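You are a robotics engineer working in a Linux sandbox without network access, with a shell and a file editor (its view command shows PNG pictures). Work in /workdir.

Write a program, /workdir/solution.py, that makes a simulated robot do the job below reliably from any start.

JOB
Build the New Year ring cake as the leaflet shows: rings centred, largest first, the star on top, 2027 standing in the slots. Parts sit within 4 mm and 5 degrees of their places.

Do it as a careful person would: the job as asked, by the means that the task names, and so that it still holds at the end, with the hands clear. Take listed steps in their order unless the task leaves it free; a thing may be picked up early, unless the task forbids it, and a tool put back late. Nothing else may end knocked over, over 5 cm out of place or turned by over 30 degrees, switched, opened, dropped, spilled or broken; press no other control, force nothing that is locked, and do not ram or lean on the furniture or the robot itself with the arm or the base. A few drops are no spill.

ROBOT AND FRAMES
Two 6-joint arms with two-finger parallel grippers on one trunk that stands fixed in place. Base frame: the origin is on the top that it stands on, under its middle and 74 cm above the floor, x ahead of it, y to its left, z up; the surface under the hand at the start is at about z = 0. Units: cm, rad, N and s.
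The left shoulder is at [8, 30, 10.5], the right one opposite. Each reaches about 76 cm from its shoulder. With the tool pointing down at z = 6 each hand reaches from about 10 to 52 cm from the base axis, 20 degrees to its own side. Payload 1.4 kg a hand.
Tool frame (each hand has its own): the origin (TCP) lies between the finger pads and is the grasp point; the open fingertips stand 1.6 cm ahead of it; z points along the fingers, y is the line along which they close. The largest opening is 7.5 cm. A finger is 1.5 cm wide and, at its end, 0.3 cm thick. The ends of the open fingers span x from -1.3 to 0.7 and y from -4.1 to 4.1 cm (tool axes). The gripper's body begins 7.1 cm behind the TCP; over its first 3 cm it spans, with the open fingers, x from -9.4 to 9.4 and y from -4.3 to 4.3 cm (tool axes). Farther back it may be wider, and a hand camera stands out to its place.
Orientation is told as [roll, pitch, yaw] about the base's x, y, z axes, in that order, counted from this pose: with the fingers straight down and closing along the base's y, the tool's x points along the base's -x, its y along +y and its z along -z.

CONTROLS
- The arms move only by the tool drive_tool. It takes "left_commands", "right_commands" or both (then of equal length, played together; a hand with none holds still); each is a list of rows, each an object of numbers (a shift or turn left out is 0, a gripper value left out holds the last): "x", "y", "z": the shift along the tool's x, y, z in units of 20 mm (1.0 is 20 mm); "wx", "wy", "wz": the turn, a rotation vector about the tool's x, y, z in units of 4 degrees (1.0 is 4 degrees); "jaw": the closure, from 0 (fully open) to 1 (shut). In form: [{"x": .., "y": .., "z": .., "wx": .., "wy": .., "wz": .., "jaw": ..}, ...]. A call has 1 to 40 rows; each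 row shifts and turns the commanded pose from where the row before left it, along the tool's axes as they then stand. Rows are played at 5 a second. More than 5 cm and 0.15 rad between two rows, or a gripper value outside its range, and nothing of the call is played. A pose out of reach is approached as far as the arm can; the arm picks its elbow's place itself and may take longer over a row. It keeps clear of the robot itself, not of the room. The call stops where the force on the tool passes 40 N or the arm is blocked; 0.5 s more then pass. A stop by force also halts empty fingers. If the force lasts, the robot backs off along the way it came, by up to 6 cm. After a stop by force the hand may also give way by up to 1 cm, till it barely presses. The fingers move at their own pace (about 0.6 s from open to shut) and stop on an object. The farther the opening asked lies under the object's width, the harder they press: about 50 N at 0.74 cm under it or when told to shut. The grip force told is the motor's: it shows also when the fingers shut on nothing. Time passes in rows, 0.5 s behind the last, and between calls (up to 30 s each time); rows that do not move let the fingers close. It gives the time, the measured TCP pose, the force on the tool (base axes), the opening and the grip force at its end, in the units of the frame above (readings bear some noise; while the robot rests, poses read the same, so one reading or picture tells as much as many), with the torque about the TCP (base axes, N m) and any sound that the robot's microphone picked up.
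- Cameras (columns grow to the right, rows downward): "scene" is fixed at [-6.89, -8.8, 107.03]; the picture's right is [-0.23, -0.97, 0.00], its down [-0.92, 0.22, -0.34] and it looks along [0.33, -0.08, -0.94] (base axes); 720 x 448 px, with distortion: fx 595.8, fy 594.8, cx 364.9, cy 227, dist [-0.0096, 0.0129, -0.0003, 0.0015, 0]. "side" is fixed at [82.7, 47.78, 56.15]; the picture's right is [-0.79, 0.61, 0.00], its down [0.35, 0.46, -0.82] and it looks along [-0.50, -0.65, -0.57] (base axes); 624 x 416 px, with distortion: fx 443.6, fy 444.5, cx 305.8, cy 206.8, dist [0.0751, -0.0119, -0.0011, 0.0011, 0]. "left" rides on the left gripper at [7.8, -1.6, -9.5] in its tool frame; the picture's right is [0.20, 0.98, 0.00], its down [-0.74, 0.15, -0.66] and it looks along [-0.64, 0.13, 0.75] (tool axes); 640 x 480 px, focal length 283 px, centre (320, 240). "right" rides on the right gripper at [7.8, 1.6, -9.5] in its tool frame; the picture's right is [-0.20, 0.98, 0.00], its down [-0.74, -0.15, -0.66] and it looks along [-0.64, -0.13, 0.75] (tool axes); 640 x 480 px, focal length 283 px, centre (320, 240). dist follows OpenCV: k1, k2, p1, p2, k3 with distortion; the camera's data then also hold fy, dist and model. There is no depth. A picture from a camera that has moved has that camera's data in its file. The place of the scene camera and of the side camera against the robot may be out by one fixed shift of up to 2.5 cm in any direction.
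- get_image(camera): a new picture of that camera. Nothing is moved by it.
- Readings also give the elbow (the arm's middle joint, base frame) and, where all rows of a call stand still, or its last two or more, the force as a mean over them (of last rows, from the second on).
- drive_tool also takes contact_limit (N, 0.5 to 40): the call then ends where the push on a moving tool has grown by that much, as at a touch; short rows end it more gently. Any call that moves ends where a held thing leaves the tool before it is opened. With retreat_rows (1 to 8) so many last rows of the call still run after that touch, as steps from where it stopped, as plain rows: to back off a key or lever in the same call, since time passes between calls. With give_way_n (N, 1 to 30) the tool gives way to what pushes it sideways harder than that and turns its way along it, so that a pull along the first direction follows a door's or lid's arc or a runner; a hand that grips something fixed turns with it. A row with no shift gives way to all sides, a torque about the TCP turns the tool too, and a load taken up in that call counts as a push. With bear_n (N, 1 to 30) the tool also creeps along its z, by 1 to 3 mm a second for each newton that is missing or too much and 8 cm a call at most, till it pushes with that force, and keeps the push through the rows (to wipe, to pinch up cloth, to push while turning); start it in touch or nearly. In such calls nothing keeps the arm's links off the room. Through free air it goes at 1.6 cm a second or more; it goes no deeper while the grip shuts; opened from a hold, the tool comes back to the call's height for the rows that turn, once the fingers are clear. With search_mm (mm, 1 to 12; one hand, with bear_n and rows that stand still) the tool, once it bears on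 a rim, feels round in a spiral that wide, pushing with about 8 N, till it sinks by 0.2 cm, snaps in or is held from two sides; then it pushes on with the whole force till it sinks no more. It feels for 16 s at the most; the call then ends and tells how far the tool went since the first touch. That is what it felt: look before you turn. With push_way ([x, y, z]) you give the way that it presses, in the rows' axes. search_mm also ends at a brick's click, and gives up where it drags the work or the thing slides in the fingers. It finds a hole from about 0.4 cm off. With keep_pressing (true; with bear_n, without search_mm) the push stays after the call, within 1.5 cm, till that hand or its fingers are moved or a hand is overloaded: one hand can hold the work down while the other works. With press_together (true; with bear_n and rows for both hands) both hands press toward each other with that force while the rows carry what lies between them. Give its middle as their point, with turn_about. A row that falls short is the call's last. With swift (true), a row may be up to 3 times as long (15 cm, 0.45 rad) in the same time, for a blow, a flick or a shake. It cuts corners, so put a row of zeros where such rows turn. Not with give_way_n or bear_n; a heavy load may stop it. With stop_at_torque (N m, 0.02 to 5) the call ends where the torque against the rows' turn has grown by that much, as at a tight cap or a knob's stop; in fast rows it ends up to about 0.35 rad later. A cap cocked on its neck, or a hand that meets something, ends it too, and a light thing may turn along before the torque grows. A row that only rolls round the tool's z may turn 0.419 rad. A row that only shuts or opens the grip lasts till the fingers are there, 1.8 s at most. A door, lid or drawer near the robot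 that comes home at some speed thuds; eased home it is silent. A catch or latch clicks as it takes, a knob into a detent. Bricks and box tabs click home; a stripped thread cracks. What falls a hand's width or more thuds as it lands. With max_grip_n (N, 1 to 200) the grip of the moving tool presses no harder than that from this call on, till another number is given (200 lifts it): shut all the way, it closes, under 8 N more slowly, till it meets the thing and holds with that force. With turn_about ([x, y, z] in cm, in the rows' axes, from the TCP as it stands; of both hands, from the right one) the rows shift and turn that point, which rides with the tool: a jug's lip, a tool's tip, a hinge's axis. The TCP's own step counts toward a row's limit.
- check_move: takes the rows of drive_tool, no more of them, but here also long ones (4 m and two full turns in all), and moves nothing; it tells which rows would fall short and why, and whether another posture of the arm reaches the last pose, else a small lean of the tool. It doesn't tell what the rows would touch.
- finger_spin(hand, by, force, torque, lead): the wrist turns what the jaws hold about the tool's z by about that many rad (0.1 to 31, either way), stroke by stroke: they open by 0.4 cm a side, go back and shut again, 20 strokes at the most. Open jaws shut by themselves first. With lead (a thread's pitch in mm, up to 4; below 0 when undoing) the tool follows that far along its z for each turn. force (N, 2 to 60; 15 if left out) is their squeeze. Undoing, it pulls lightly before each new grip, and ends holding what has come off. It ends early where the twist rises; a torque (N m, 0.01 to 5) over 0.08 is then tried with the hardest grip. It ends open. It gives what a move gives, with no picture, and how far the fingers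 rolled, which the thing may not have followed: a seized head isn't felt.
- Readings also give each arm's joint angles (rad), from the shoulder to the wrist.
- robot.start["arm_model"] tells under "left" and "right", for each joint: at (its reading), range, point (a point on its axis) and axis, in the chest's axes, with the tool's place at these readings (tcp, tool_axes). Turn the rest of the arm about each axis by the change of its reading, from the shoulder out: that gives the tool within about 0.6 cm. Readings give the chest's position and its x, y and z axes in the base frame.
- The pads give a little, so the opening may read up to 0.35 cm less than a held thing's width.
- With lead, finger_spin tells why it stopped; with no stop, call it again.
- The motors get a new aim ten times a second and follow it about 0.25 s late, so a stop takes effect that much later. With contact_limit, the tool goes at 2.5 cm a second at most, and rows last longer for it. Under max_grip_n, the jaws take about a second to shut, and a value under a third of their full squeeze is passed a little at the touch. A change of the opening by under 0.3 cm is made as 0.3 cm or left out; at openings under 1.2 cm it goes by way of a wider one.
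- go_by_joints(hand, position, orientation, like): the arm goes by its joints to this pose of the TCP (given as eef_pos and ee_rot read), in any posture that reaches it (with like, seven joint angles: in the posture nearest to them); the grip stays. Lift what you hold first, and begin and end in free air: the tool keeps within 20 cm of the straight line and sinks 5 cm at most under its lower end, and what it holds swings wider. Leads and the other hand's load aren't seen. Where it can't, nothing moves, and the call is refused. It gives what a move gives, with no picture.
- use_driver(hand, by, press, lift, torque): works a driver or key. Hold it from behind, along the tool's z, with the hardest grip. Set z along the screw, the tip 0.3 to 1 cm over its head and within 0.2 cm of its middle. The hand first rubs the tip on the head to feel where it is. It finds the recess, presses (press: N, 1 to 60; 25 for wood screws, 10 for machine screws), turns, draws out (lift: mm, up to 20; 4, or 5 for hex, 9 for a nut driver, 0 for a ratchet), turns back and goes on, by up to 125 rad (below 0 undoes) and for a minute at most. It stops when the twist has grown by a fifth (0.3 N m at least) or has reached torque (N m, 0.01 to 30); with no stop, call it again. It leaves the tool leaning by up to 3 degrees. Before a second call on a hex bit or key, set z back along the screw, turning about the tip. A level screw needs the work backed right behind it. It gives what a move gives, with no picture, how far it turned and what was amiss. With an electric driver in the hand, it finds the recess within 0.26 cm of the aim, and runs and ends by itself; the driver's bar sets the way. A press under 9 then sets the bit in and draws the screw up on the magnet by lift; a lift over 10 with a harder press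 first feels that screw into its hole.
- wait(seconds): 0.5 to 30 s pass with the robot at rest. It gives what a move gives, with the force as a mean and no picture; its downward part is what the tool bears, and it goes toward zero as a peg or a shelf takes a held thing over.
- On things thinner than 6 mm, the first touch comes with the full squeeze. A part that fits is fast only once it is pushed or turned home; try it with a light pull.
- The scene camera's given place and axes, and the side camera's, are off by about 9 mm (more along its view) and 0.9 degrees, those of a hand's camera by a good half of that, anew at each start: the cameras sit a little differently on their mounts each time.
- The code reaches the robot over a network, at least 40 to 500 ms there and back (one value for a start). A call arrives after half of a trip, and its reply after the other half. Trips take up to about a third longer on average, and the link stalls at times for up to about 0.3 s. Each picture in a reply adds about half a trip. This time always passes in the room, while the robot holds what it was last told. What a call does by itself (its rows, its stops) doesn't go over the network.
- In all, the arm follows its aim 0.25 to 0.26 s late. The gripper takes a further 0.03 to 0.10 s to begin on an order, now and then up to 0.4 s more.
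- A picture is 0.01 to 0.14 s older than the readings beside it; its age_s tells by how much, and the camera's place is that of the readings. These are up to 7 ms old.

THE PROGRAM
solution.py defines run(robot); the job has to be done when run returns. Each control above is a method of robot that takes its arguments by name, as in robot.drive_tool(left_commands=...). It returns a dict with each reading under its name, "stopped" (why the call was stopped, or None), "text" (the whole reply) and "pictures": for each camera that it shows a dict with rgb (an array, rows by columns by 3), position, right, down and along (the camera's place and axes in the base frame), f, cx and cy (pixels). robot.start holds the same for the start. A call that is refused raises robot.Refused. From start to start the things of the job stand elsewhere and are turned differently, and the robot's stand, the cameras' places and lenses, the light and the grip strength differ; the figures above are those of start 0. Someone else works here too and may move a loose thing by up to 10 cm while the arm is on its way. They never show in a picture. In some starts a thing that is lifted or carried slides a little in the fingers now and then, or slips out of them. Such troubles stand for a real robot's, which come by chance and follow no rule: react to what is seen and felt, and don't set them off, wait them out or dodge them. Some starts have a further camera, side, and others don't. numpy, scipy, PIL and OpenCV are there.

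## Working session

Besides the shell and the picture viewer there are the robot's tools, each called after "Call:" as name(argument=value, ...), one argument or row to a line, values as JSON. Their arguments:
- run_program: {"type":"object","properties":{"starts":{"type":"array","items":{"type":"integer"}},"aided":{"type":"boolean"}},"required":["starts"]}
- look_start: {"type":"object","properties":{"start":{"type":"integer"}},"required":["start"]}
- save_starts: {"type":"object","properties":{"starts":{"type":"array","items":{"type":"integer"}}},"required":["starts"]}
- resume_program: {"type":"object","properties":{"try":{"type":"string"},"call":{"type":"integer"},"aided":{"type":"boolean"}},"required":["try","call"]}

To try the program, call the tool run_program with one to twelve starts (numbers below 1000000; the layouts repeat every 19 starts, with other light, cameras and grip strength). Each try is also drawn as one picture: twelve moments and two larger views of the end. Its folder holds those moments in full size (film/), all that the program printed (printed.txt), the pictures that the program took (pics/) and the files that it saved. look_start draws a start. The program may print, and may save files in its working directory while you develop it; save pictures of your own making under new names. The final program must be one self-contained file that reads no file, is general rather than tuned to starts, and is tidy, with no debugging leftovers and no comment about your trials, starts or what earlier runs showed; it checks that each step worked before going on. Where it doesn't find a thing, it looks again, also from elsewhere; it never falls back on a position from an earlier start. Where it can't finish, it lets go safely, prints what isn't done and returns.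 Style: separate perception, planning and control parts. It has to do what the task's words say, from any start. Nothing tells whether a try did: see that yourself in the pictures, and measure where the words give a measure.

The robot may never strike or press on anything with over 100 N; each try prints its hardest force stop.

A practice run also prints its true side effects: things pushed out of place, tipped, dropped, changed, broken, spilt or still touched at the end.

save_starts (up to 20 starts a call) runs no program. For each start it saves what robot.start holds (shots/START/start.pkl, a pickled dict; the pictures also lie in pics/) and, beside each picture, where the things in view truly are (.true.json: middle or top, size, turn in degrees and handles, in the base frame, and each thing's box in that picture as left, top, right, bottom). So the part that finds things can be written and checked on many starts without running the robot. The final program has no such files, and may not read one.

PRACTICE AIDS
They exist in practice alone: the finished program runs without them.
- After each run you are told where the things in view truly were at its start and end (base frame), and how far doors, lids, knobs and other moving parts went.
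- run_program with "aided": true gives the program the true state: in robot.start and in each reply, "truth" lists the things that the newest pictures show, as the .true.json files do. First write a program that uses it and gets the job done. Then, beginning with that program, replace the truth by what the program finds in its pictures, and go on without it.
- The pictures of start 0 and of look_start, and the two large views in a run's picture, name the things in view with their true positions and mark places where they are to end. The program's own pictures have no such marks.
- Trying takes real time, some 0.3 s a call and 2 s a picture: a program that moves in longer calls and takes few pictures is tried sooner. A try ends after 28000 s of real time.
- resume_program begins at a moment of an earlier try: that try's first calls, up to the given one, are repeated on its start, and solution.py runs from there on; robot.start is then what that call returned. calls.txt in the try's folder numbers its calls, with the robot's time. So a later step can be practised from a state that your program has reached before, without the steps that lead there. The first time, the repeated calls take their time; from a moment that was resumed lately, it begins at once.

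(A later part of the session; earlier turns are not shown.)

```bash
cd /workdir; cat src/48_parts_seen.py; cat dev/f5.py; ls -la /tmp/rack.pkl
```

```text
# ======================================================================================
# Perception: parts at rest and in the hand
# ======================================================================================


@cache
def model_of(part, in_holder=False):
    if isinstance(part, Ring):
        return RingModel(part)
    if isinstance(part, Star):
        return SolidModel(star_pieces(), PEG_LENGTH * in_holder)
    return SolidModel(figure_pieces(part.digit), 0.75 * in_holder)


def hide_part(view, part, pose, border=2):
    if isinstance(part, Ring):
        pieces = [turned((part.radius, 0.0), (part.radius, RING_HEIGHT))]
    else:
        pieces = model_of(part).pieces
    for corners in pieces:
        view.hide(apply(pose, corners), border)


def measure_resting(view, part, guess, doubt, tilt=0.02):
    """The fit of a part that stands within doubt (cm) and tilt of the guess."""
    model = model_of(part, tilt_of(guess) < 0.5)
    if not isinstance(part, Ring):
        foot = shift(*origin(guess))
        spread = np.array([doubt, doubt, 0.06 + 4 * tilt, tilt, tilt, 0.03 + doubt / 10])
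        return model.seek(view, lambda values: foot @ from_step(values) @ inverse(foot) @ guess,
                          spread)
    spread = np.array([doubt, doubt, 0.15 + 5 * tilt, tilt, tilt, 1.0])
    fit = model.seek(view, lambda values: guess @ from_step(values * (1, 1, 1, 1, 1, 0))
                     @ turn("z", values[..., 5]), spread)
    fit.pose = fit.pose @ turn("z", -fit.values[5])
    return fit


def measure_heading(view, rings, usual):
    """Which way the rings on one tray face. Each one's icing tells that up to a wave."""
    yaws = usual + span(np.pi / 2, 0.005)
    votes = 0.3 * np.cos(4 * (yaws - usual))
    for ring in rings:
        fit = measure_resting(view, ring, ring.pose, 1.0)
        votes += fit.sound * np.cos(ring.waves * (yaws - yaw_of(ring.pose) - fit.values[5]))
    return yaws[votes.argmax()]


def measure_stacked(view, ring, guess, doubt):
    """The fit of a ring that lies level in the stack, within doubt (cm) of the guess."""
    start = guess @ shift(z=-0.1)
    fit = model_of(ring).seek(view, lambda values: start @ upright(*np.moveaxis(values, -1, 0)),
                              np.array([doubt, doubt, 0.04, 1.0]))
    fit.pose = guess @ shift(*fit.values[:2])
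    return fit


def measure_in_views(views, part, doubt):
    """The mean pose of a part on the board, from the views that show it well; or None.
    Steep views count most, and the part's former place counts too if it agrees with them."""
    if isinstance(part, Ring) and tilt_of(part.pose) < 0.06:
        fits = [measure_stacked(view, part, part.pose, doubt) for view in views]
    else:
        fits = [measure_resting(view, part, part.pose, doubt) for view in views]
        leaning = [measure_resting(view, part, part.pose, doubt, 0.15) for view in views]
        merits = [evidence(views, part, fit.pose).sum() if fit.sound else -np.inf
                  for fit in fits + leaning]
        if max(merits[len(fits):]) > 1.2 * max(0, *merits[:len(fits)]) + 10:
            return straightened((fits + leaning)[np.argmax(merits)].pose)
    weights = [fit.sound * unit(view.eye - origin(fit.pose))[2] ** 4
               for fit, view in zip(fits, views)]
    if not any(weights):
        return None
    best = fits[np.argmax([fit.support * weight for fit, weight in zip(fits, weights)])].pose
    ways = origin(np.array([part.pose] + [fit.pose for fit in fits])) - origin(best)
    weights = np.r_[0.12, weights] * (length(ways) < 0.5)
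    return straightened(shift(*np.average(ways, 0, weights)) @ best)


def board_error(view, board, stack, hiding):
    """What takes the board to where the view has it, or None. hiding lists parts and poses."""
    view = view.moved()
    for part, pose in hiding:
        hide_part(view, part, pose)
    fit = measure_board(view, board, len(stack), 0.15, 0.005)
    return fit.pose @ inverse(board) if fit.share > 0.7 and fit.count > 25 else None


def fixed_view(picture, correction=np.eye(4)):
    pose = shift(*picture["position"])
    pose[:3, :3] = Rotation.from_matrix(
        np.transpose([picture[axis] for axis in ("right", "down", "along")])).as_matrix()
    return View(picture, correction @ pose)


def unlike(part, poses, scores, count):
    """The best few poses that differ well from each other."""
    chosen = []
    for pose in poses[np.argsort(-scores)]:
        if all(part.distance(pose, other) > 1.0 for other in chosen):
            chosen.append(pose)
        if len(chosen) == count:
            break
    return chosen


def likely_poses(view, part, spots):
    """The poses, of the part's stances at these spots, that stand out most in one view."""
    model, poses, scores = model_of(part), [], []
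    spots = spots[view.shows(view.pixels(spots + part.centre))]
    if not len(spots):
        return []
    for stance in part.stances if part.pose is not None else part.level_stances:
        outline = model.outline(apply(inverse(stance), view.eye - spots.mean(0)))
        tried = shift(*spots.T) @ stance
        poses.append(tried[np.argsort(-model.score(view, outline.thinned(32), tried, True))[:40]])
        scores.append(model.score(view, outline.thinned(150), poses[-1], True))
    return unlike(part, np.concatenate(poses), np.concatenate(scores), 20)


def spot_ring(view, ring, spots):
    """For each spot, on what share of its round a level ring of this size stands out there."""
    def standing_out(places, count):
        middles = places[:, None] + ring.centre
        inner, crest, outer = (
            view.nearest(view.dough, view.pixels(middles + circle(count) * radius))
            for radius in (ring.radius - 2.1, ring.middle - 0.1, ring.radius + 0.6))
        return np.clip((crest - np.maximum(inner, outer)) / 0.4, 0, 1).mean(1)

    scores = standing_out(spots, 10)
    best = np.argsort(-scores)[:300]
    return np.bincount(best, standing_out(spots[best], 60), len(spots))


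def spot_solids(view, spots):
    """For each spot, how much it stands out from all about it as pale or as chocolate."""
    def standing_out(image, height):
        places = spots + height * UP
        pixels = view.pixels(places)
        about = view.nearest(image, view.pixels(places[:, None] + 2.7 * circle(16)))
        middle = view.nearest(blurred(image, 1.2), pixels)
        return (middle - about.mean(1) - 1.5 * about.std(1)) * view.shows(pixels)

    return np.maximum(standing_out(view.blue, 4.0), standing_out(view.cocoa, 1.0))


def evidence(views, part, pose):
    """In each view, by how many points the outline is borne out more than it is not."""
    model, spread = model_of(part, tilt_of(pose) < 0.2), [0.2] * 3 + [0.02] * 3
    fits = [fit_outline(view, model, around(pose), spread, (5, 3, 2)) for view in views]
    return np.array([fit.count * (1 - 0.5 / max(fit.share, 0.1)) for fit in fits])


def candidates(views, part, spots):
    """Poses that stand out in one of the last two views, moved to where all views agree."""
    def refined(lead):
        def place(values):
            return lead @ shift(*part.centre) @ from_step(values) @ shift(*-part.centre)

        return place(search(views, model, place, np.repeat([0.25, 0.12], 3))[0])

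    model, poses, scores = model_of(part), [], []
    for view in views[-2:]:
        for lead in likely_poses(view, part, spots):
            ray = unit(apply(lead, part.centre) - view.eye)
            poses.append(shift(*np.outer(np.roll(span(2.4, 0.15), 17), ray).T) @ lead)
            scores.append(joint_score(views, model, poses[-1], roughly=True))
    leads = unlike(part, np.concatenate(poses), np.concatenate(scores), 5) if poses else []
    return [refined(lead) for lead in leads]


def recognise(views, parts, spots):
    """The parts and poses near the spots that two views at least bear out and none belies,
    the surest first."""
    found = []
    for part in parts:
        for pose in candidates(views, part, spots):
            support = np.sort(evidence(views, part, pose))
            if support[-2] > 20 and support[0] > -10 and part.body(pose)[:, 2].min() > -0.7:
                found.append((support.sum(), part, pose))
    return [entry[1:] for entry in sorted(found, key=lambda entry: -entry[0])]


def spot_rack(view, board):
    """The pose of the rack: where four pale things stand in a row, as far apart as its seats."""
    step = 0.4
    axis, yaws = span(42.0, step), span(np.pi / 2, 0.04)
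    scores = spot_solids(view, apply(board, np.stack(grid(axis, axis, (TRAY_TOP,)), -1)))
    scores = cv2.dilate(np.clip(scores, -0.3, 0.3).reshape(len(axis), -1), np.ones((3, 3)))
    rows = np.array([sum(np.roll(scores, np.round(-way[:2] / step).astype(int), (0, 1))
                         for way in origin(turn("z", yaw) @ RACK_SEATS)) for yaw in yaws]).ravel()
    yaw, x, y = (values[rows > rows.max() - 0.05] for values in grid(yaws, axis, axis))
    return board @ upright(np.median(x), np.median(y), RACK_FLOOR, np.median(yaw))


def measure_rack(views, rack, figures):
    """The figures that the views show in the rack's seats, with their poses."""
    def fitted(order, spread):
        def place(values):
            return rack @ upright(values[..., 0], values[..., 1], 0.0, values[..., 2])

        model = SolidModel([(apply(seat, corners), material)
                            for figure, seat in zip(order, RACK_SEATS)
                            for corners, material in figure_pieces(figure.digit)], 0.75)
        return place(search(views, model, place, np.array(spread))[0])

    @cache
    def support(figure, seat):
        return evidence(views, figure, rack @ RACK_SEATS[seat]).sum()

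    views = [view for view in views
             if view.shows(view.pixels(apply(rack @ RACK_SEATS, Figure.centre))).any()]
    if not views:
        return []
    order = [figures[YEAR.index("2")]] * len(figures)
    for spread in ((0.8, 0.8, 0.06), (0.3, 0.4, 0.02)):
        rack = fitted(order, spread)
        support.cache_clear()
        order = max(itertools.permutations(figures),
                    key=lambda order: sum(map(support, order, range(len(order)))))
    return [(figure, rack @ RACK_SEATS[seat]) for seat, figure in enumerate(order)
            if support(figure, seat) > 25]


def straightened(pose):
    """The pose without a tilt that is too slight to be told from the errors of measuring."""
    return levelled(pose, pose[2, 3]) if tilt_of(pose) < 0.06 else pose


class Held:
    """Follows a part in the fingers from picture to picture.

    Its values are a step from the planned pinch, a soft part's squash, the direction of
    that, and the turn of a ring's icing. Drift and slip tell by how much they may change,
    and wrench by what factor the search widens when the part is not found within that.
    One picture hardly shows how far off a slim part is, so for that the first and the third
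    of these count across and along the camera's ray.
    """

    RING = np.array([[0.05, 0.05, 0.1, 0.04, 0.015, 0.03, 0.02, 0.05, 0.02],
                     [0.45, 0.08, 0.3, 0.06, 0.1, 0.05, 0.05, 0.1, 1.0]])
    BY_EDGES = np.array([[0.08, 0.04, 0.025, 0.015, 0.02, 0.02, 1e-4, 1e-4, 1e-4],
                         [0.45, 0.05, 0.06, 0.06, 0.08, 0.05, 1e-4, 1e-4, 1e-4]])
    BY_FACES = np.array([[0.08, 0.06, 0.025, 0.015, 0.01, 0.008, 1e-4, 1e-4, 1e-4],
                         [0.45, 0.06, 0.06, 0.015, 0.02, 0.008, 1e-4, 1e-4, 1e-4]])
    WRENCH = np.array([1.3, 1.2, 1.5, 3.0, 2.0, 2.0, 1.5, 1.0, 1.0])
    ALONG_PADS = np.array([1, 0, 1, 0, 1, 0, 1, 1, 1])

    def __init__(self, part, grip, planned, reached):
        self.part = part
        self.pinch = grip.pinch
        self.planned = inverse(planned) @ grip.pinch
        step = to_step(inverse(self.planned) @ inverse(reached) @ grip.pinch)
        self.values = np.r_[step, part.squash, 0.0, 0.0] * self.ALONG_PADS
        self.axes = np.eye(len(self.values))
        self.seen = False
        self.soft, self.flat = isinstance(part, Ring), grip.flat
        self.drift, self.slip = (self.RING if self.soft else
                                 self.BY_FACES if self.flat else self.BY_EDGES)

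    @property
    def squash(self):
        return self.values[6]

    @property
    def grasp(self):
        """The tool's pose on the part as that will lie when it is let go."""
        return self.pinch @ inverse(self.planned @ from_step(self.values[:6]))

    @property
    def flat_grasp(self):
        """The same, for a part that a level surface has turned back out of its sag."""
        return self.pinch @ inverse(self.planned @ upright(*self.values[[0, 1, 2, 5]]))

    def shape(self, values):
        squash = np.tile(np.eye(4), values.shape[:-1] + (1, 1))
        squash[..., 1, 1] = values[..., 6]
        squash = turn("z", values[..., 7]) @ squash @ turn("z", -values[..., 7])
        return (self.planned @ from_step(values[..., :6]) @ squash @ inverse(self.pinch)
                @ turn("z", values[..., 8]))

    def slid(self, view, model, place):
        """Fits that start from slides along the pads: the best one for each height or pitch."""
        outline = outline_in(view, model, place(0 * self.values))
        second, values = (2, span(0.5, 0.25)) if self.soft else (4, span(0.16, 0.08))
        for value in () if len(outline.points) < 9 else (0.0,) if self.flat else values:
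            slides = np.zeros((25, len(self.values)))
            slides[:, 0], slides[:, second] = np.linspace(-1.2, 1.2, 25), value
            lead = slides[model.score(view, outline, place(slides)).argmax()]
            fit = fit_outline(view, model, lambda change: place(lead + change),
                              np.minimum(2 * self.drift, self.slip), (4, 3, 2, 2))
            fit.values = fit.values + lead
            yield fit

    def update(self, view, tool, may_jump=True):
        """Measures the part anew; returns the share of its outline that the view bears out."""
        def place(change):
            return tool @ self.shape(self.values + change @ self.axes)

        if self.flat:
            self.values = self.values * self.ALONG_PADS
        if not self.soft:
            ray = view.eye - apply(tool @ self.shape(self.values), self.part.centre)
            x, _, z = ray @ (tool @ self.planned)[:3, :3]
            self.axes[:3, :3] = turn("y", -np.arctan2(x, z))[:3, :3]
        model = model_of(self.part)
        fit = fit_outline(view, model, place, self.drift, (5, 3, 2))
        if may_jump:
            jumped = best_of([model.seek(view, place, self.slip), *self.slid(view, model, place)])
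            gain = 1.03 if self.soft else 1.1
            fit = jumped if jumped.support > gain * fit.support + 3 or not self.seen else fit
        if fit.share < 0.6:
            wrenched = model.seek(view, place, self.WRENCH * self.slip)
            if wrenched.share > 0.65 and wrenched.support > 1.3 * fit.support:
                fit = wrenched
        if fit.share > 0.5:
            self.values, self.seen = self.values + fit.values @ self.axes, True
        return fit.share

    def sink(self, tool, depth):
        """Takes the part to be so much lower than was thought, along the camera's ray."""
        rise = ((tool @ self.planned)[:3, :3] @ self.axes[2, :3])[2]
        self.values = self.values - self.axes[2] * depth / max(rise, 0.5)

from v1 import *
import time
D=pickle.load(open('/tmp/rack.pkl','rb'))
for run,d in list(D.items())[int(sys.argv[1])::2]:
    t0=time.time();board=d['board'];sv=fixed_view(pic_of(d['scene']),d['corr']['scene'])
    rack=spot_rack(sv,board);true=between(d['figs'][0][1],d['figs'][3][1],np.array([.5]))[0]
    views=[view_of(e) for e in d['views']]
    F=Table([np.eye(4)]*2).figures
    r=measure_rack(views,rack,F)
    print(run[-3:],to_step(inverse(true)@rack)[[0,1,5]],''.join(f.digit for f,_ in r),to_step(inverse(true)@between(r[0][1],r[3][1],np.array([.5]))[0])[[0,1,5]],measure_rack.log,round(time.time()-t0,1),flush=True)
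-rw-r--r-- 1 agent agent 190898549 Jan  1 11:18 /tmp/rack.pkl
```

```bash
cd /workdir; cat src/70_arm.py src/75_handling.py
```

```text
# ======================================================================================
# Control: one arm
# ======================================================================================


class Trouble(Exception):
    """A step did not go as it should."""


class Shortfall(Trouble):
    """An arm has not come to where it was sent."""


class Defeat(Exception):
    """The job cannot be finished."""


def steps_along(path):
    """The tool's steps from one posture to the next, along its own axes."""
    poses = forward(path)
    return to_step(inverse(poses[:-1]) @ poses[1:])


def jaw_for(opening):
    return float(np.clip(1 - opening / FULL_OPENING, 0, 1))


class Arm:
    """Moves one arm to true tool poses, leading each joint by what its friction takes."""

    FRICTION = np.array([0.005, 0.005, 0.011, 0.010, 0.010, 0.008])
    LOAD_FRICTION = np.array([0.0, 0.25, 0.0, 0.0, 0.0, 0.0])
    PRESLIDE = np.array([0.0032, 0.001, 0.0005, 0.0015, 0.003, 0.0015])

    def __init__(self, robot, side):
        self.robot = robot
        self.side = side
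        self.foot = shift(*robot.start["arm_model"][side]["point"][0][:2])
        self.calibration = Calibration(self.foot, nominal_mount(side))
        self.friction = self.FRICTION
        self.handicap = 0.0
        self.views = []
        self.parked = np.array([2.15 if side == "left" else -2.15, 0.2, 1.3, 1.4, np.pi / 2, 0.0])
        self.holding = False
        self.note(robot.start)
        self.aim = self.readings

    def note(self, reply):
        pose = shift(*reply[f"{self.side}_eef_pos"])
        pose[:3, :3] = Rotation.from_euler("xyz", reply[f"{self.side}_ee_rot"]).as_matrix()
        self.readings = backward(inverse(self.foot) @ pose @ FINGERS_DOWN)
        if np.isnan(self.readings).any():
            self.readings = np.delete(reply[f"{self.side}_joint angles"], 2)
        self.time = reply["time"]
        self.opening = reply[f"{self.side}_gripper_width"]
        self.grip_force = reply[f"{self.side}_grip_force"]
        if "left the tool" in (reply["stopped"] or ""):
            self.holding = False

    @property
    def tool(self):
        return self.calibration.tool(self.readings)

    @property
    def joints(self):
        return self.calibration.true_joints(self.readings)

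    def solve(self, tools):
        return backward(inverse(self.calibration.base()) @ tools)

    def margin(self, joints):
        return joint_margin(self.calibration.readings(np.asarray(joints)))

    def anchor(self, readings):
        """Gives the arm an absolute aim, from which later rows count."""
        pose = self.foot @ forward(readings) @ FINGERS_DOWN
        angles = Rotation.from_matrix(pose[:3, :3]).as_euler("xyz")
        self.note(self.robot.go_by_joints(hand=self.side, position=origin(pose).tolist(),
                                          orientation=angles.tolist()))
        self.aim = readings

    def play(self, rows, **options):
        reply = self.robot.drive_tool(**{f"{self.side}_commands": rows}, **options)
        self.note(reply)
        if reply["stopped"]:
            self.aim = self.readings
            raise Trouble(f"the {self.side} arm was stopped: {reply['stopped']}")

    def load_factor(self, readings):
        return 1 + self.LOAD_FRICTION * np.abs(gravity_torques(readings))

    def follow(self, path, opening=None):
        """Runs through true joint angles, one row for each."""
        if np.isnan(path).any():
            raise Trouble(f"the {self.side} arm cannot reach")
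        wanted = self.calibration.readings(np.asarray(path))
        steps = np.diff([self.readings, *wanted], axis=0)
        lead, aims = self.aim - self.readings, [self.aim]
        for readings, step, band in zip(wanted, steps, self.friction * self.load_factor(wanted)):
            stuck = np.abs(readings - self.readings) < 0.025
            full = np.sign(step) * np.maximum(band, stuck * np.sign(step) * lead)
            lead = full + (lead - full) * np.exp(-np.abs(step) / self.PRESLIDE)
            aims.append(np.clip(readings + lead, JOINT_LOW + 0.012, JOINT_HIGH - 0.012))
        counts = 1 + (extent(steps_along(aims)) / 4.4).astype(int)
        aims = np.vstack([np.linspace(a, b, count + 1)[1:]
                          for a, b, count in zip(aims, aims[1:], counts)])
        for first in range(0, len(aims), 40):
            self.aim_through(aims[first:first + 40], opening)
        return steps[-3:].sum(0)

    def aim_through(self, aims, opening):
        """Plays one row for each aim, and makes sure that the arm has come along."""
        moves = steps_along([self.aim, *aims]) / np.repeat([2.0, np.radians(4)], 3)
        rows = [dict(zip(("x", "y", "z", "wx", "wy", "wz"), move.tolist())) for move in moves]
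        if opening is not None:
            rows[0]["jaw"] = jaw_for(opening)
        self.play(rows)
        self.aim = aims[-1]
        if np.abs(self.aim - self.readings).max() > 0.12:
            self.aim = self.readings
            self.anchor(self.readings)
            raise Shortfall(f"the {self.side} arm has fallen short")

    def travel(self, corners, opening=None, speed=3.0, learn=True):
        """Goes through postures on straight lines in joint space, easing in and out."""
        corners = np.array([self.joints, *corners])
        if joint_margin(corners[1:]).min() < -0.2:
            raise Trouble(f"the {self.side} arm cannot reach")
        dense = np.vstack([np.linspace(a, b, 20, endpoint=False)
                           for a, b in zip(corners, corners[1:])] + [corners[-1:]])
        way = np.r_[0, np.cumsum(extent(steps_along(dense)))]
        count = int(np.ceil(way[-1] / speed)) + 3
        pace = np.minimum(1, np.minimum((np.arange(count) + 1) / 2,
                                        0.14 * (count - np.arange(count)) ** 1.5))
        marks = np.cumsum(pace) / pace.sum() * way[-1]
        path = np.stack([np.interp(marks, way, column) for column in dense.T], -1)
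        last = self.follow(path, opening)
        if learn:
            met = np.sign(last) * (self.aim - self.readings) / self.load_factor(self.readings)
            met = np.clip(met, 0.4 * self.FRICTION, 2.0 * self.FRICTION)
            self.friction = self.friction + 0.15 * (met - self.friction) * (np.abs(last) > 0.015)

    def line(self, tool, opening=None, speed=1.5, learn=True):
        """Goes straight to a tool pose."""
        corners = self.solve(between(self.tool, tool, np.linspace(0, 1, 5)[1:]))
        self.travel(corners, opening, speed, learn)

    def settle(self, tool, tolerance=0.08, tries=4):
        """Works the joints to where the tool is within tolerance (cm) of the pose."""
        for _ in range(tries):
            error = to_step(inverse(tool) @ self.tool)
            if length(error[:3]) < tolerance and length(error[3:]) < 0.015:
                break
            now, goal = self.joints, self.solve(tool)
            goal = np.where(np.abs(goal - now) > 0.0008, goal, now)
            self.follow([(now + goal) / 2, goal])

    def lower(self, tool, step=0.35):
        """Lets the tool down to a pose step by step, or till something bears it.
        The first step may be lost to the joints' friction."""
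        started = False
        while (left := self.tool[2, 3] - tool[2, 3]) > 0.1:
            wanted = min(step, left)
            self.follow(self.solve(lifted(tool, left - wanted * np.array([0.5, 1.0]))))
            if started and left - (self.tool[2, 3] - tool[2, 3]) < 0.4 * wanted:
                break
            started = True

    def push(self, tool, way, step=0.2):
        """Edges the tool along the way up to a pose, with care not to pass that."""
        for _ in range(14):
            if (left := (origin(tool) - origin(self.tool)) @ way) < 0.04:
                break
            short = left - min(max(step, left / 2), left) * np.array([0.5, 1.0])
            self.follow(self.solve(shift(*np.outer(-way, short)) @ tool))

    def go_round(self, joints, room, width, load=None, **options):
        """Goes round all that is in the way; by a new route if it falls short on the first."""
        with contextlib.suppress(Shortfall):
            return self.travel(plan_route(self, joints, room, width, load), **options)
        return self.travel(plan_route(self, joints, room, width, load), **options)

    def go(self, joints, room, opening=FULL_OPENING):
        """Goes to a posture with an empty hand."""
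        self.go_round(joints, room, max(opening, self.opening), opening=opening, speed=3.7)
        if np.abs(self.aim - self.readings).max() > 0.035:
            try:
                self.anchor(self.calibration.readings(joints))
            except self.robot.Refused:
                self.anchor(self.readings)

    def grip(self, opening, force):
        self.holding = True
        self.play([{"jaw": jaw_for(opening)}], max_grip_n=force)

    def release(self, opening):
        self.holding = False
        self.play([{"jaw": jaw_for(opening)}], max_grip_n=200.0)

    def picture(self):
        return self.robot.get_image(camera=self.side)["pictures"][self.side]

    def view(self, readings, picture):
        view = View(picture, self.calibration.camera(readings))
        view.hide_hand(self.calibration.tool(readings), self.opening)
        return view

    def look(self):
        return self.view(self.readings, self.picture())

    def wake(self):
        self.anchor(raised(self, self.joints, 16.0))
        self.travel([raised(self, self.joints, 24.0), self.parked], FULL_OPENING, speed=3.7)

    def calibrate(self, table):
        """Looks at the board from many postures, learns from that where the hand is, and
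        returns the views. An arm that does not see enough of it is left out of the work."""
        room, shots = table.room(), []
        for count in (9, 14):
            for posture in plan_calibration(self, table.board, room, count)[len(shots):]:
                self.go(posture, room)
                shots.append((self.readings, self.picture()))
            calibration = fit_calibration(self.foot, self.side, shots, self.opening, table.board)
            if calibration is not None:
                self.calibration = calibration
                return [self.view(*shot) for shot in shots]
        self.handicap = np.inf
        return []


# ======================================================================================
# Control: moving one part
# ======================================================================================


class Handling:
    """One transfer of a part, in which the hand's camera checks each step.

    start and goal are where this camera has the part and its seat, so its own error cancels.
    A part that is seated already and can slide is only pushed into place.
    """

    slides = True

    def __init__(self, table, part, plan):
        self.table, self.part, self.plan = table, part, plan
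        self.arm, self.grip = plan.arm, plan.grip
        self.start, self.goal = part.pose, plan.goal
        self.room = table.room(part)
        self.held = Held(part, plan.grip, plan.grasp, plan.grasp)
        self.error = np.eye(4)
        self.lifted = self.board_seen = False
        self.crowded = isinstance(part, Ring) and on_a_ring(part.pose)
        way = origin(self.goal) - origin(self.start)
        self.seated = (self.slides and length(way) < NUDGE and abs(way[2]) < 0.5
                       and tilt_of(self.start) < 0.1)

    @property
    def pick(self):
        return self.start @ self.plan.stance @ self.plan.grasp

    @property
    def held_pose(self):
        return self.arm.tool @ inverse(self.held.grasp)

    def run(self):
        self.approach()
        try:
            self.descend()
            self.take()
            self.move()
        except Trouble:
            if self.lifted and self.gripping():
                self.set_aside()
            raise
        finally:
            self.let_go()
        self.sight(0.5)
        if self.table.over_board(self.goal) and not self.board_seen:
            self.table.in_doubt = True

    def board_error(self, view, pose):
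        """What takes the board to where the view has it, with the part at this pose on it."""
        table = self.table
        hiding = (dict(table.toppings()) | {self.part: pose}).items()
        if table.over_board(pose):
            if (error := board_error(view, table.board, table.stack(), hiding)) is not None:
                self.error, self.board_seen = error, True
        return self.error

    def refined(self, view, pose):
        return pose

    def sight(self, doubt):
        """Measures the part where it rests."""
        part, view = self.part, self.arm.look()
        among = view.among(self.table.others(part))
        fit = measure_resting(among, part, self.start, doubt)
        if not fit.sound:
            fit = measure_resting(among, part, self.start, 2 * doubt, 0.05)
        part.lost = not fit.sound
        if part.lost:
            raise Trouble(f"{part.name} is not where it was")
        step = to_step(inverse(self.start) @ fit.pose)
        error = self.board_error(view, fit.pose)
        part.pose = self.refined(view.moved(inverse(error)),
                                 straightened(inverse(error) @ fit.pose))
        self.start = straightened(error @ part.pose)
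        part.lost = length(step[:3]) > 2.5 or length(step[3:]) > 0.25
        if part.lost:
            raise Trouble(f"{part.name} has moved")

    def approach(self):
        arm, part, opening = self.arm, self.part, self.grip.opening
        stand = standing_back(arm, lifted(self.pick, part.lift), self.room, opening)
        arm.go(arm.solve(stand), self.table.room(), opening)
        self.sight(1.5)
        arm.line(lifted(self.pick, part.lift))
        arm.settle(lifted(self.pick, part.lift), 0.15)
        self.sight(0.4)

    def descend(self):
        arm = self.arm
        arm.line(lifted(self.pick, 0.35), learn=False)
        arm.settle(lifted(self.pick, 0.35), 0.12, 2)
        arm.lower(self.pick)
        if arm.tool[2, 3] > self.pick[2, 3] + 0.3:
            arm.lower(self.pick)
        if arm.tool[2, 3] > self.pick[2, 3] + 0.55:
            raise Trouble(f"the fingers did not get down beside {self.part.name}")
        if self.crowded:
            arm.settle(self.pick)

    def take(self):
        """Closes the fingers; where the hold is shallow, once more from lower down."""
        for last_try in (False, True):
            self.close()
            reached = inverse(self.start @ self.plan.stance) @ self.arm.tool
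            self.held = Held(self.part, self.grip, self.plan.grasp, reached)
            self.track()
            rise = self.held.values[2]
            if last_try or rise > -self.part.shallowest or self.crowded:
                return
            self.arm.release(self.grip.opening)
            self.arm.lower(lifted(self.arm.tool, max(rise, -0.6)))

    def pick_up(self):
        sunk = self.room.sunk(self.part.body(self.held_pose))
        self.arm.line(lifted(self.arm.tool, max(self.part.lift, sunk + 1.0)))

    def move(self):
        self.lifted = True
        if self.seated:
            self.track(self.plan.goal, may_jump=False)
            return self.align(self.plan.goal)
        if not self.table.over_board(self.start) and tilt_of(self.start) < 0.2:
            self.part.home = self.start
        self.pick_up()
        self.track()
        self.deliver(self.plan.goal)

    def track(self, seat=None, may_jump=True):
        """Measures the part in the fingers, and the seat that it is to go to."""
        if not self.gripping():
            self.part.lost = True
            raise Trouble(f"{self.part.name} is not in the fingers")
        view = self.arm.look()
        self.held.update(view.among(self.table.others(self.part)), self.arm.tool, may_jump)
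        if seat is not None and self.table.over_board(seat):
            seen = self.find_seat(view, seat)
            self.goal = levelled(seen, seen[2, 3])

    def find_seat(self, view, seat):
        return self.board_error(view, self.held_pose) @ seat

    def carry(self, tool):
        load = self.part.body(inverse(self.held.grasp))[::1 + len(self.part.spheres) // 16]
        joints = self.arm.solve(tool)
        if joint_margin(joints) < -0.2:
            raise Trouble(f"the {self.arm.side} arm cannot reach")
        self.error, self.board_seen = np.eye(4), False
        self.arm.go_round(joints, self.room, self.grip.width, load, speed=2.5)

    def set_aside(self):
        """Puts the part down on a tray, to be taken anew."""
        stops = self.table.stops(self.part)
        cost = (handling_cost(self.arm, self.part, stops, self.grip, self.room,
                              self.held.grasp[None])[0]
                + 0.03 * length(origin(stops) - origin(self.held_pose)))
        if np.isfinite(cost).any():
            self.goal = stops[cost.argmin()]
            self.arm.line(lifted(self.arm.tool, 1.5))
            self.deliver(self.goal)

    def let_go(self):
        arm, part = self.arm, self.part
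        if self.lifted:
            part.lost = not self.gripping()
            pose = self.held_pose
            if part.lost or tilt_of(self.goal) < 0.1:
                pose = levelled(pose, TRAY_TOP if part.lost else self.goal[2, 3])
            self.start = part.pose = pose
        opening = min(max(self.grip.width + self.spare_opening, arm.opening), FULL_OPENING)
        arm.release(opening)
        self.withdraw(opening)

    def withdraw(self, opening):
        above = lifted(self.arm.tool, self.part.lift)
        self.arm.line(above)
        self.arm.line(standing_back(self.arm, above, self.room, opening), speed=3.0)


class RingHandling(Handling):
    """Lays a ring down. A fingertip on the soft ring below would pull that out of shape and
    place, so the ring is let go from where the fingertips are still clear of it."""

    spare_opening = 1.0
    TIP_CLEARANCE = 0.4

    def refined(self, view, pose):
        """Measures a stacked ring again at its known height, and checks the one below."""
        table, height = self.table, self.table.stack_height(pose)
        if height is None:
            return pose
        ray = origin(pose) - view.eye
        guess = levelled(shift(*ray * (height - pose[2, 3]) / ray[2]) @ pose, height)
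        fit = measure_stacked(view, self.part, guess, 0.2)
        self.part.pose = fit.pose if fit.sound else guess
        for below in [ring for ring in table.stack() if ring.pose[2, 3] < height - 0.7][-1:]:
            fit = measure_stacked(view.among([self.part]), below, below.pose, 0.5)
            moved, aside = (length((origin(fit.pose) - origin(other))[:2])
                            for other in (below.pose, below.goal(table.board)))
            table.in_doubt |= fit.share < 0.4 or moved > 0.22 or aside > 0.33
        return self.part.pose

    def close(self):
        """Presses briefly, so that the pads bed in, and then holds lightly."""
        arm, ring = self.arm, self.part
        least = 0.76 * self.grip.width
        arm.grip(0.0, ring.squeeze)
        if arm.opening > least:
            arm.play([{}], max_grip_n=2.5)
        if arm.opening < least:
            ring.pose = ring.pose @ turn("z", np.pi / len(ring.sides))
            raise Trouble(f"{ring.name} gives too much in the fingers")
        if arm.opening > self.grip.width + 0.25:
            raise Trouble(f"the fingers have closed on more than {ring.name}")

    def gripping(self):
        return self.arm.holding and self.arm.opening > 0.55 * self.grip.width

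    def pick_up(self):
        arm, ring, grasp = self.arm, self.part, self.held.flat_grasp
        if ring.swing:
            poses = ring.swung(arm.tool @ inverse(grasp), np.arange(1, 7) / 6, self.held.squash)
            arm.travel(arm.solve(poses @ grasp), speed=2.0)
        super().pick_up()

    def landing(self, shares):
        """The ring's poses as it is swung down, with its far side on the wall below."""
        ring, squash = self.part, self.held.squash
        beyond = ring.middle + 0.2 - ring.far_side(squash)
        beyond *= bool(ring.swing and on_a_ring(self.goal))
        return ring.swung(self.goal @ shift(y=beyond), shares, squash)

    @property
    def hover(self):
        """The height above its seat at which the ring is let go."""
        return max(self.TIP_CLEARANCE - fingertip_height(self.held.flat_grasp, self.arm.opening),
                   0.1 if self.part.swing else 0.2)

    def deliver(self, seat):
        arm, held = self.arm, self.held
        self.carry(lifted(self.landing(1.0) @ held.grasp, 2.0))
        self.track(seat)
        if self.part.swing:
            shares = np.linspace(1, 0, 7)
            tools = self.landing(shares) @ between(held.flat_grasp, held.grasp, shares)
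            heights = 0.1 + (1 - shares) * self.hover
            arm.travel(arm.solve(lifted(tools, heights)), speed=1.5)
            self.track(seat)
        self.align(seat)

    def align(self, seat):
        """Brings the ring over its place, barely lifted; less nicely if it is slipping out."""
        def tool(higher=0.0):
            return lifted(self.goal @ self.held.flat_grasp, self.hover + higher)

        arm = self.arm
        arm.line(tool(0.15), learn=False)
        for _ in range(4):
            arm.settle(tool(), 0.08, 3)
            self.track(seat, may_jump=False)
            error = origin(tool()) - origin(arm.tool)
            laxity = 1.0 if self.held.values[2] > -0.45 else 2.2
            if length(error[:2]) < 0.1 * laxity and abs(error[2]) < 0.15 * laxity:
                break


class Pushing(Handling):
    """Pushes a stacked ring into place with the shut fingertips. What is on it rides along."""

    def __init__(self, table, part, plan):
        super().__init__(table, part, plan)
        self.outward = unit((origin(part.pose) - origin(self.goal)) * (1, 1, 0))
        self.riders, self.pushed = table.above(part), False

    @property
    def left(self):
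        """How far the ring has still to go."""
        return (origin(self.part.pose) - origin(self.goal)) @ self.outward

    def run(self):
        self.approach()
        try:
            self.descend()
            self.move()
        finally:
            self.withdraw(0.0)
        self.sight(0.4)
        self.table.in_doubt |= bool(self.riders) or not self.board_seen

    def sight(self, doubt):
        """Measures the ring. Till it has been pushed, its former place counts as much."""
        table, ring, view = self.table, self.part, self.arm.look()
        error = self.board_error(view, ring.pose)
        view = view.moved(inverse(error))
        fit = measure_stacked(view.among(table.others(ring)), ring, ring.pose, min(doubt, 0.6))
        if not fit.sound:
            raise Trouble(f"{ring.name} is not where it was")
        self.start = error @ fit.pose
        way = (origin(fit.pose) - origin(ring.pose)) * (1.0 if self.pushed else 0.5)
        for part in [ring, *self.riders * self.pushed]:
            part.pose = shift(*way) @ part.pose

    def move(self):
        arm, beside, depth, deepest = self.arm, self.pick, STANDOFF, STANDOFF + self.left + 0.5
        for _ in range(3):
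            if self.left < 0.12 or depth >= deepest or not self.table.pushable(self.part):
                break
            depth, self.pushed = min(depth + self.left + 0.1, deepest), True
            arm.push(shift(*-depth * self.outward) @ beside, -self.outward)
            arm.line(beside, learn=False)
            self.sight(0.6)


class SolidHandling(Handling):
    """Stands a part in its seat, feeling about for that if need be, or sets it on a tray."""

    slides = False
    spare_opening = 1.5
    PROBES = [(0, 0), (0, 0), (0.16, 0), (-0.16, 0), (0, 0.22), (0, -0.22), (0.3, 0), (-0.3, 0)]

    @property
    def height(self):
        return self.held_pose[2, 3] - self.goal[2, 3]

    def close(self):
        self.arm.grip(self.grip.width - 0.4, self.part.squeeze)

    def gripping(self):
        return self.arm.holding and self.arm.grip_force > 1.0

    def check_room(self, tool):
        """Makes sure that the hand has room with the part as it has come to sit in it."""
        joints = self.arm.solve(tool)
        clearance, _ = room_for(self.arm, joints, self.room, self.grip.width)
        if joint_margin(joints) < -0.2 or min(clearance, own_clearance(self.arm, joints)) < -1.0:
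            raise Trouble(f"{self.part.name} sits too far askew in the fingers")

    def deliver(self, seat):
        def tool(height):
            return lifted(self.goal @ shift(*probe) @ self.held.grasp, height)

        arm, depth = self.arm, self.part.seat_depth
        hover, probe, rim = depth + 0.35, (0, 0), -np.inf
        self.check_room(tool(0.0))
        self.carry(tool(hover + 1.5))
        self.track(seat)
        self.check_room(tool(0.0))
        for probe in self.PROBES:
            arm.line(tool(hover), learn=False)
            for _ in range(3):
                arm.settle(tool(hover), 0.05, 3)
                self.track(seat)
                if length((origin(tool(hover)) - origin(arm.tool))[:2]) < 0.07:
                    break
            if not self.table.over_board(seat):
                return arm.lower(tool(-0.8), 0.25)
            arm.lower(tool(-0.25))
            if self.height > depth + 0.1:
                arm.lower(tool(-0.25), 0.25)
            self.track(may_jump=False)
            if self.height < max(0.22, rim - 0.45):
                return
            if self.height > depth + 0.15:
                self.held.sink(arm.tool, min(self.height - depth, 0.3))
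            rim = max(rim, min(self.height, depth))
        raise Trouble(f"{self.part.name} does not go into its seat")


class StarHandling(SolidHandling):
    """Puts the star's peg into the top ring, wherever that is, and then centres the two."""

    slides = True

    def find_seat(self, view, seat):
        top, error = self.table.rings[-1], self.board_error(view, self.held_pose)
        if not self.seated:
            fit = measure_resting(view, top, error @ top.pose, 0.2, 0.005)
            if fit.share > 0.5 and fit.count > 25:
                hole = origin(fit.pose) + (RING_HEIGHT - PEG_LENGTH) * UP
                return shift(*hole - origin(seat)) @ seat
        return error @ seat

    def deliver(self, seat):
        super().deliver(seat)
        if self.table.over_board(seat):
            self.seated = True
            self.track(seat, may_jump=False)
            self.align(seat)

    def align(self, seat):
        """Eases the star off the top ring and draws that along by the peg."""
        arm, height = self.arm, self.arm.tool[2, 3] + 0.25
        for count in range(4):
            error = to_step(inverse(self.goal) @ self.held_pose)
            if not self.board_seen or length(error[:2]) < 0.15 and abs(error[5]) < 0.04:
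                break
            tool = self.goal @ self.held.grasp
            if not count:
                arm.line(lifted(arm.tool, 0.25), learn=False)
            arm.settle(lifted(tool, height - tool[2, 3]), 0.05, 3)
            self.track(seat, may_jump=False)


def handling_for(part):
    return {Ring: RingHandling, Star: StarHandling, Figure: SolidHandling}[type(part)]
```

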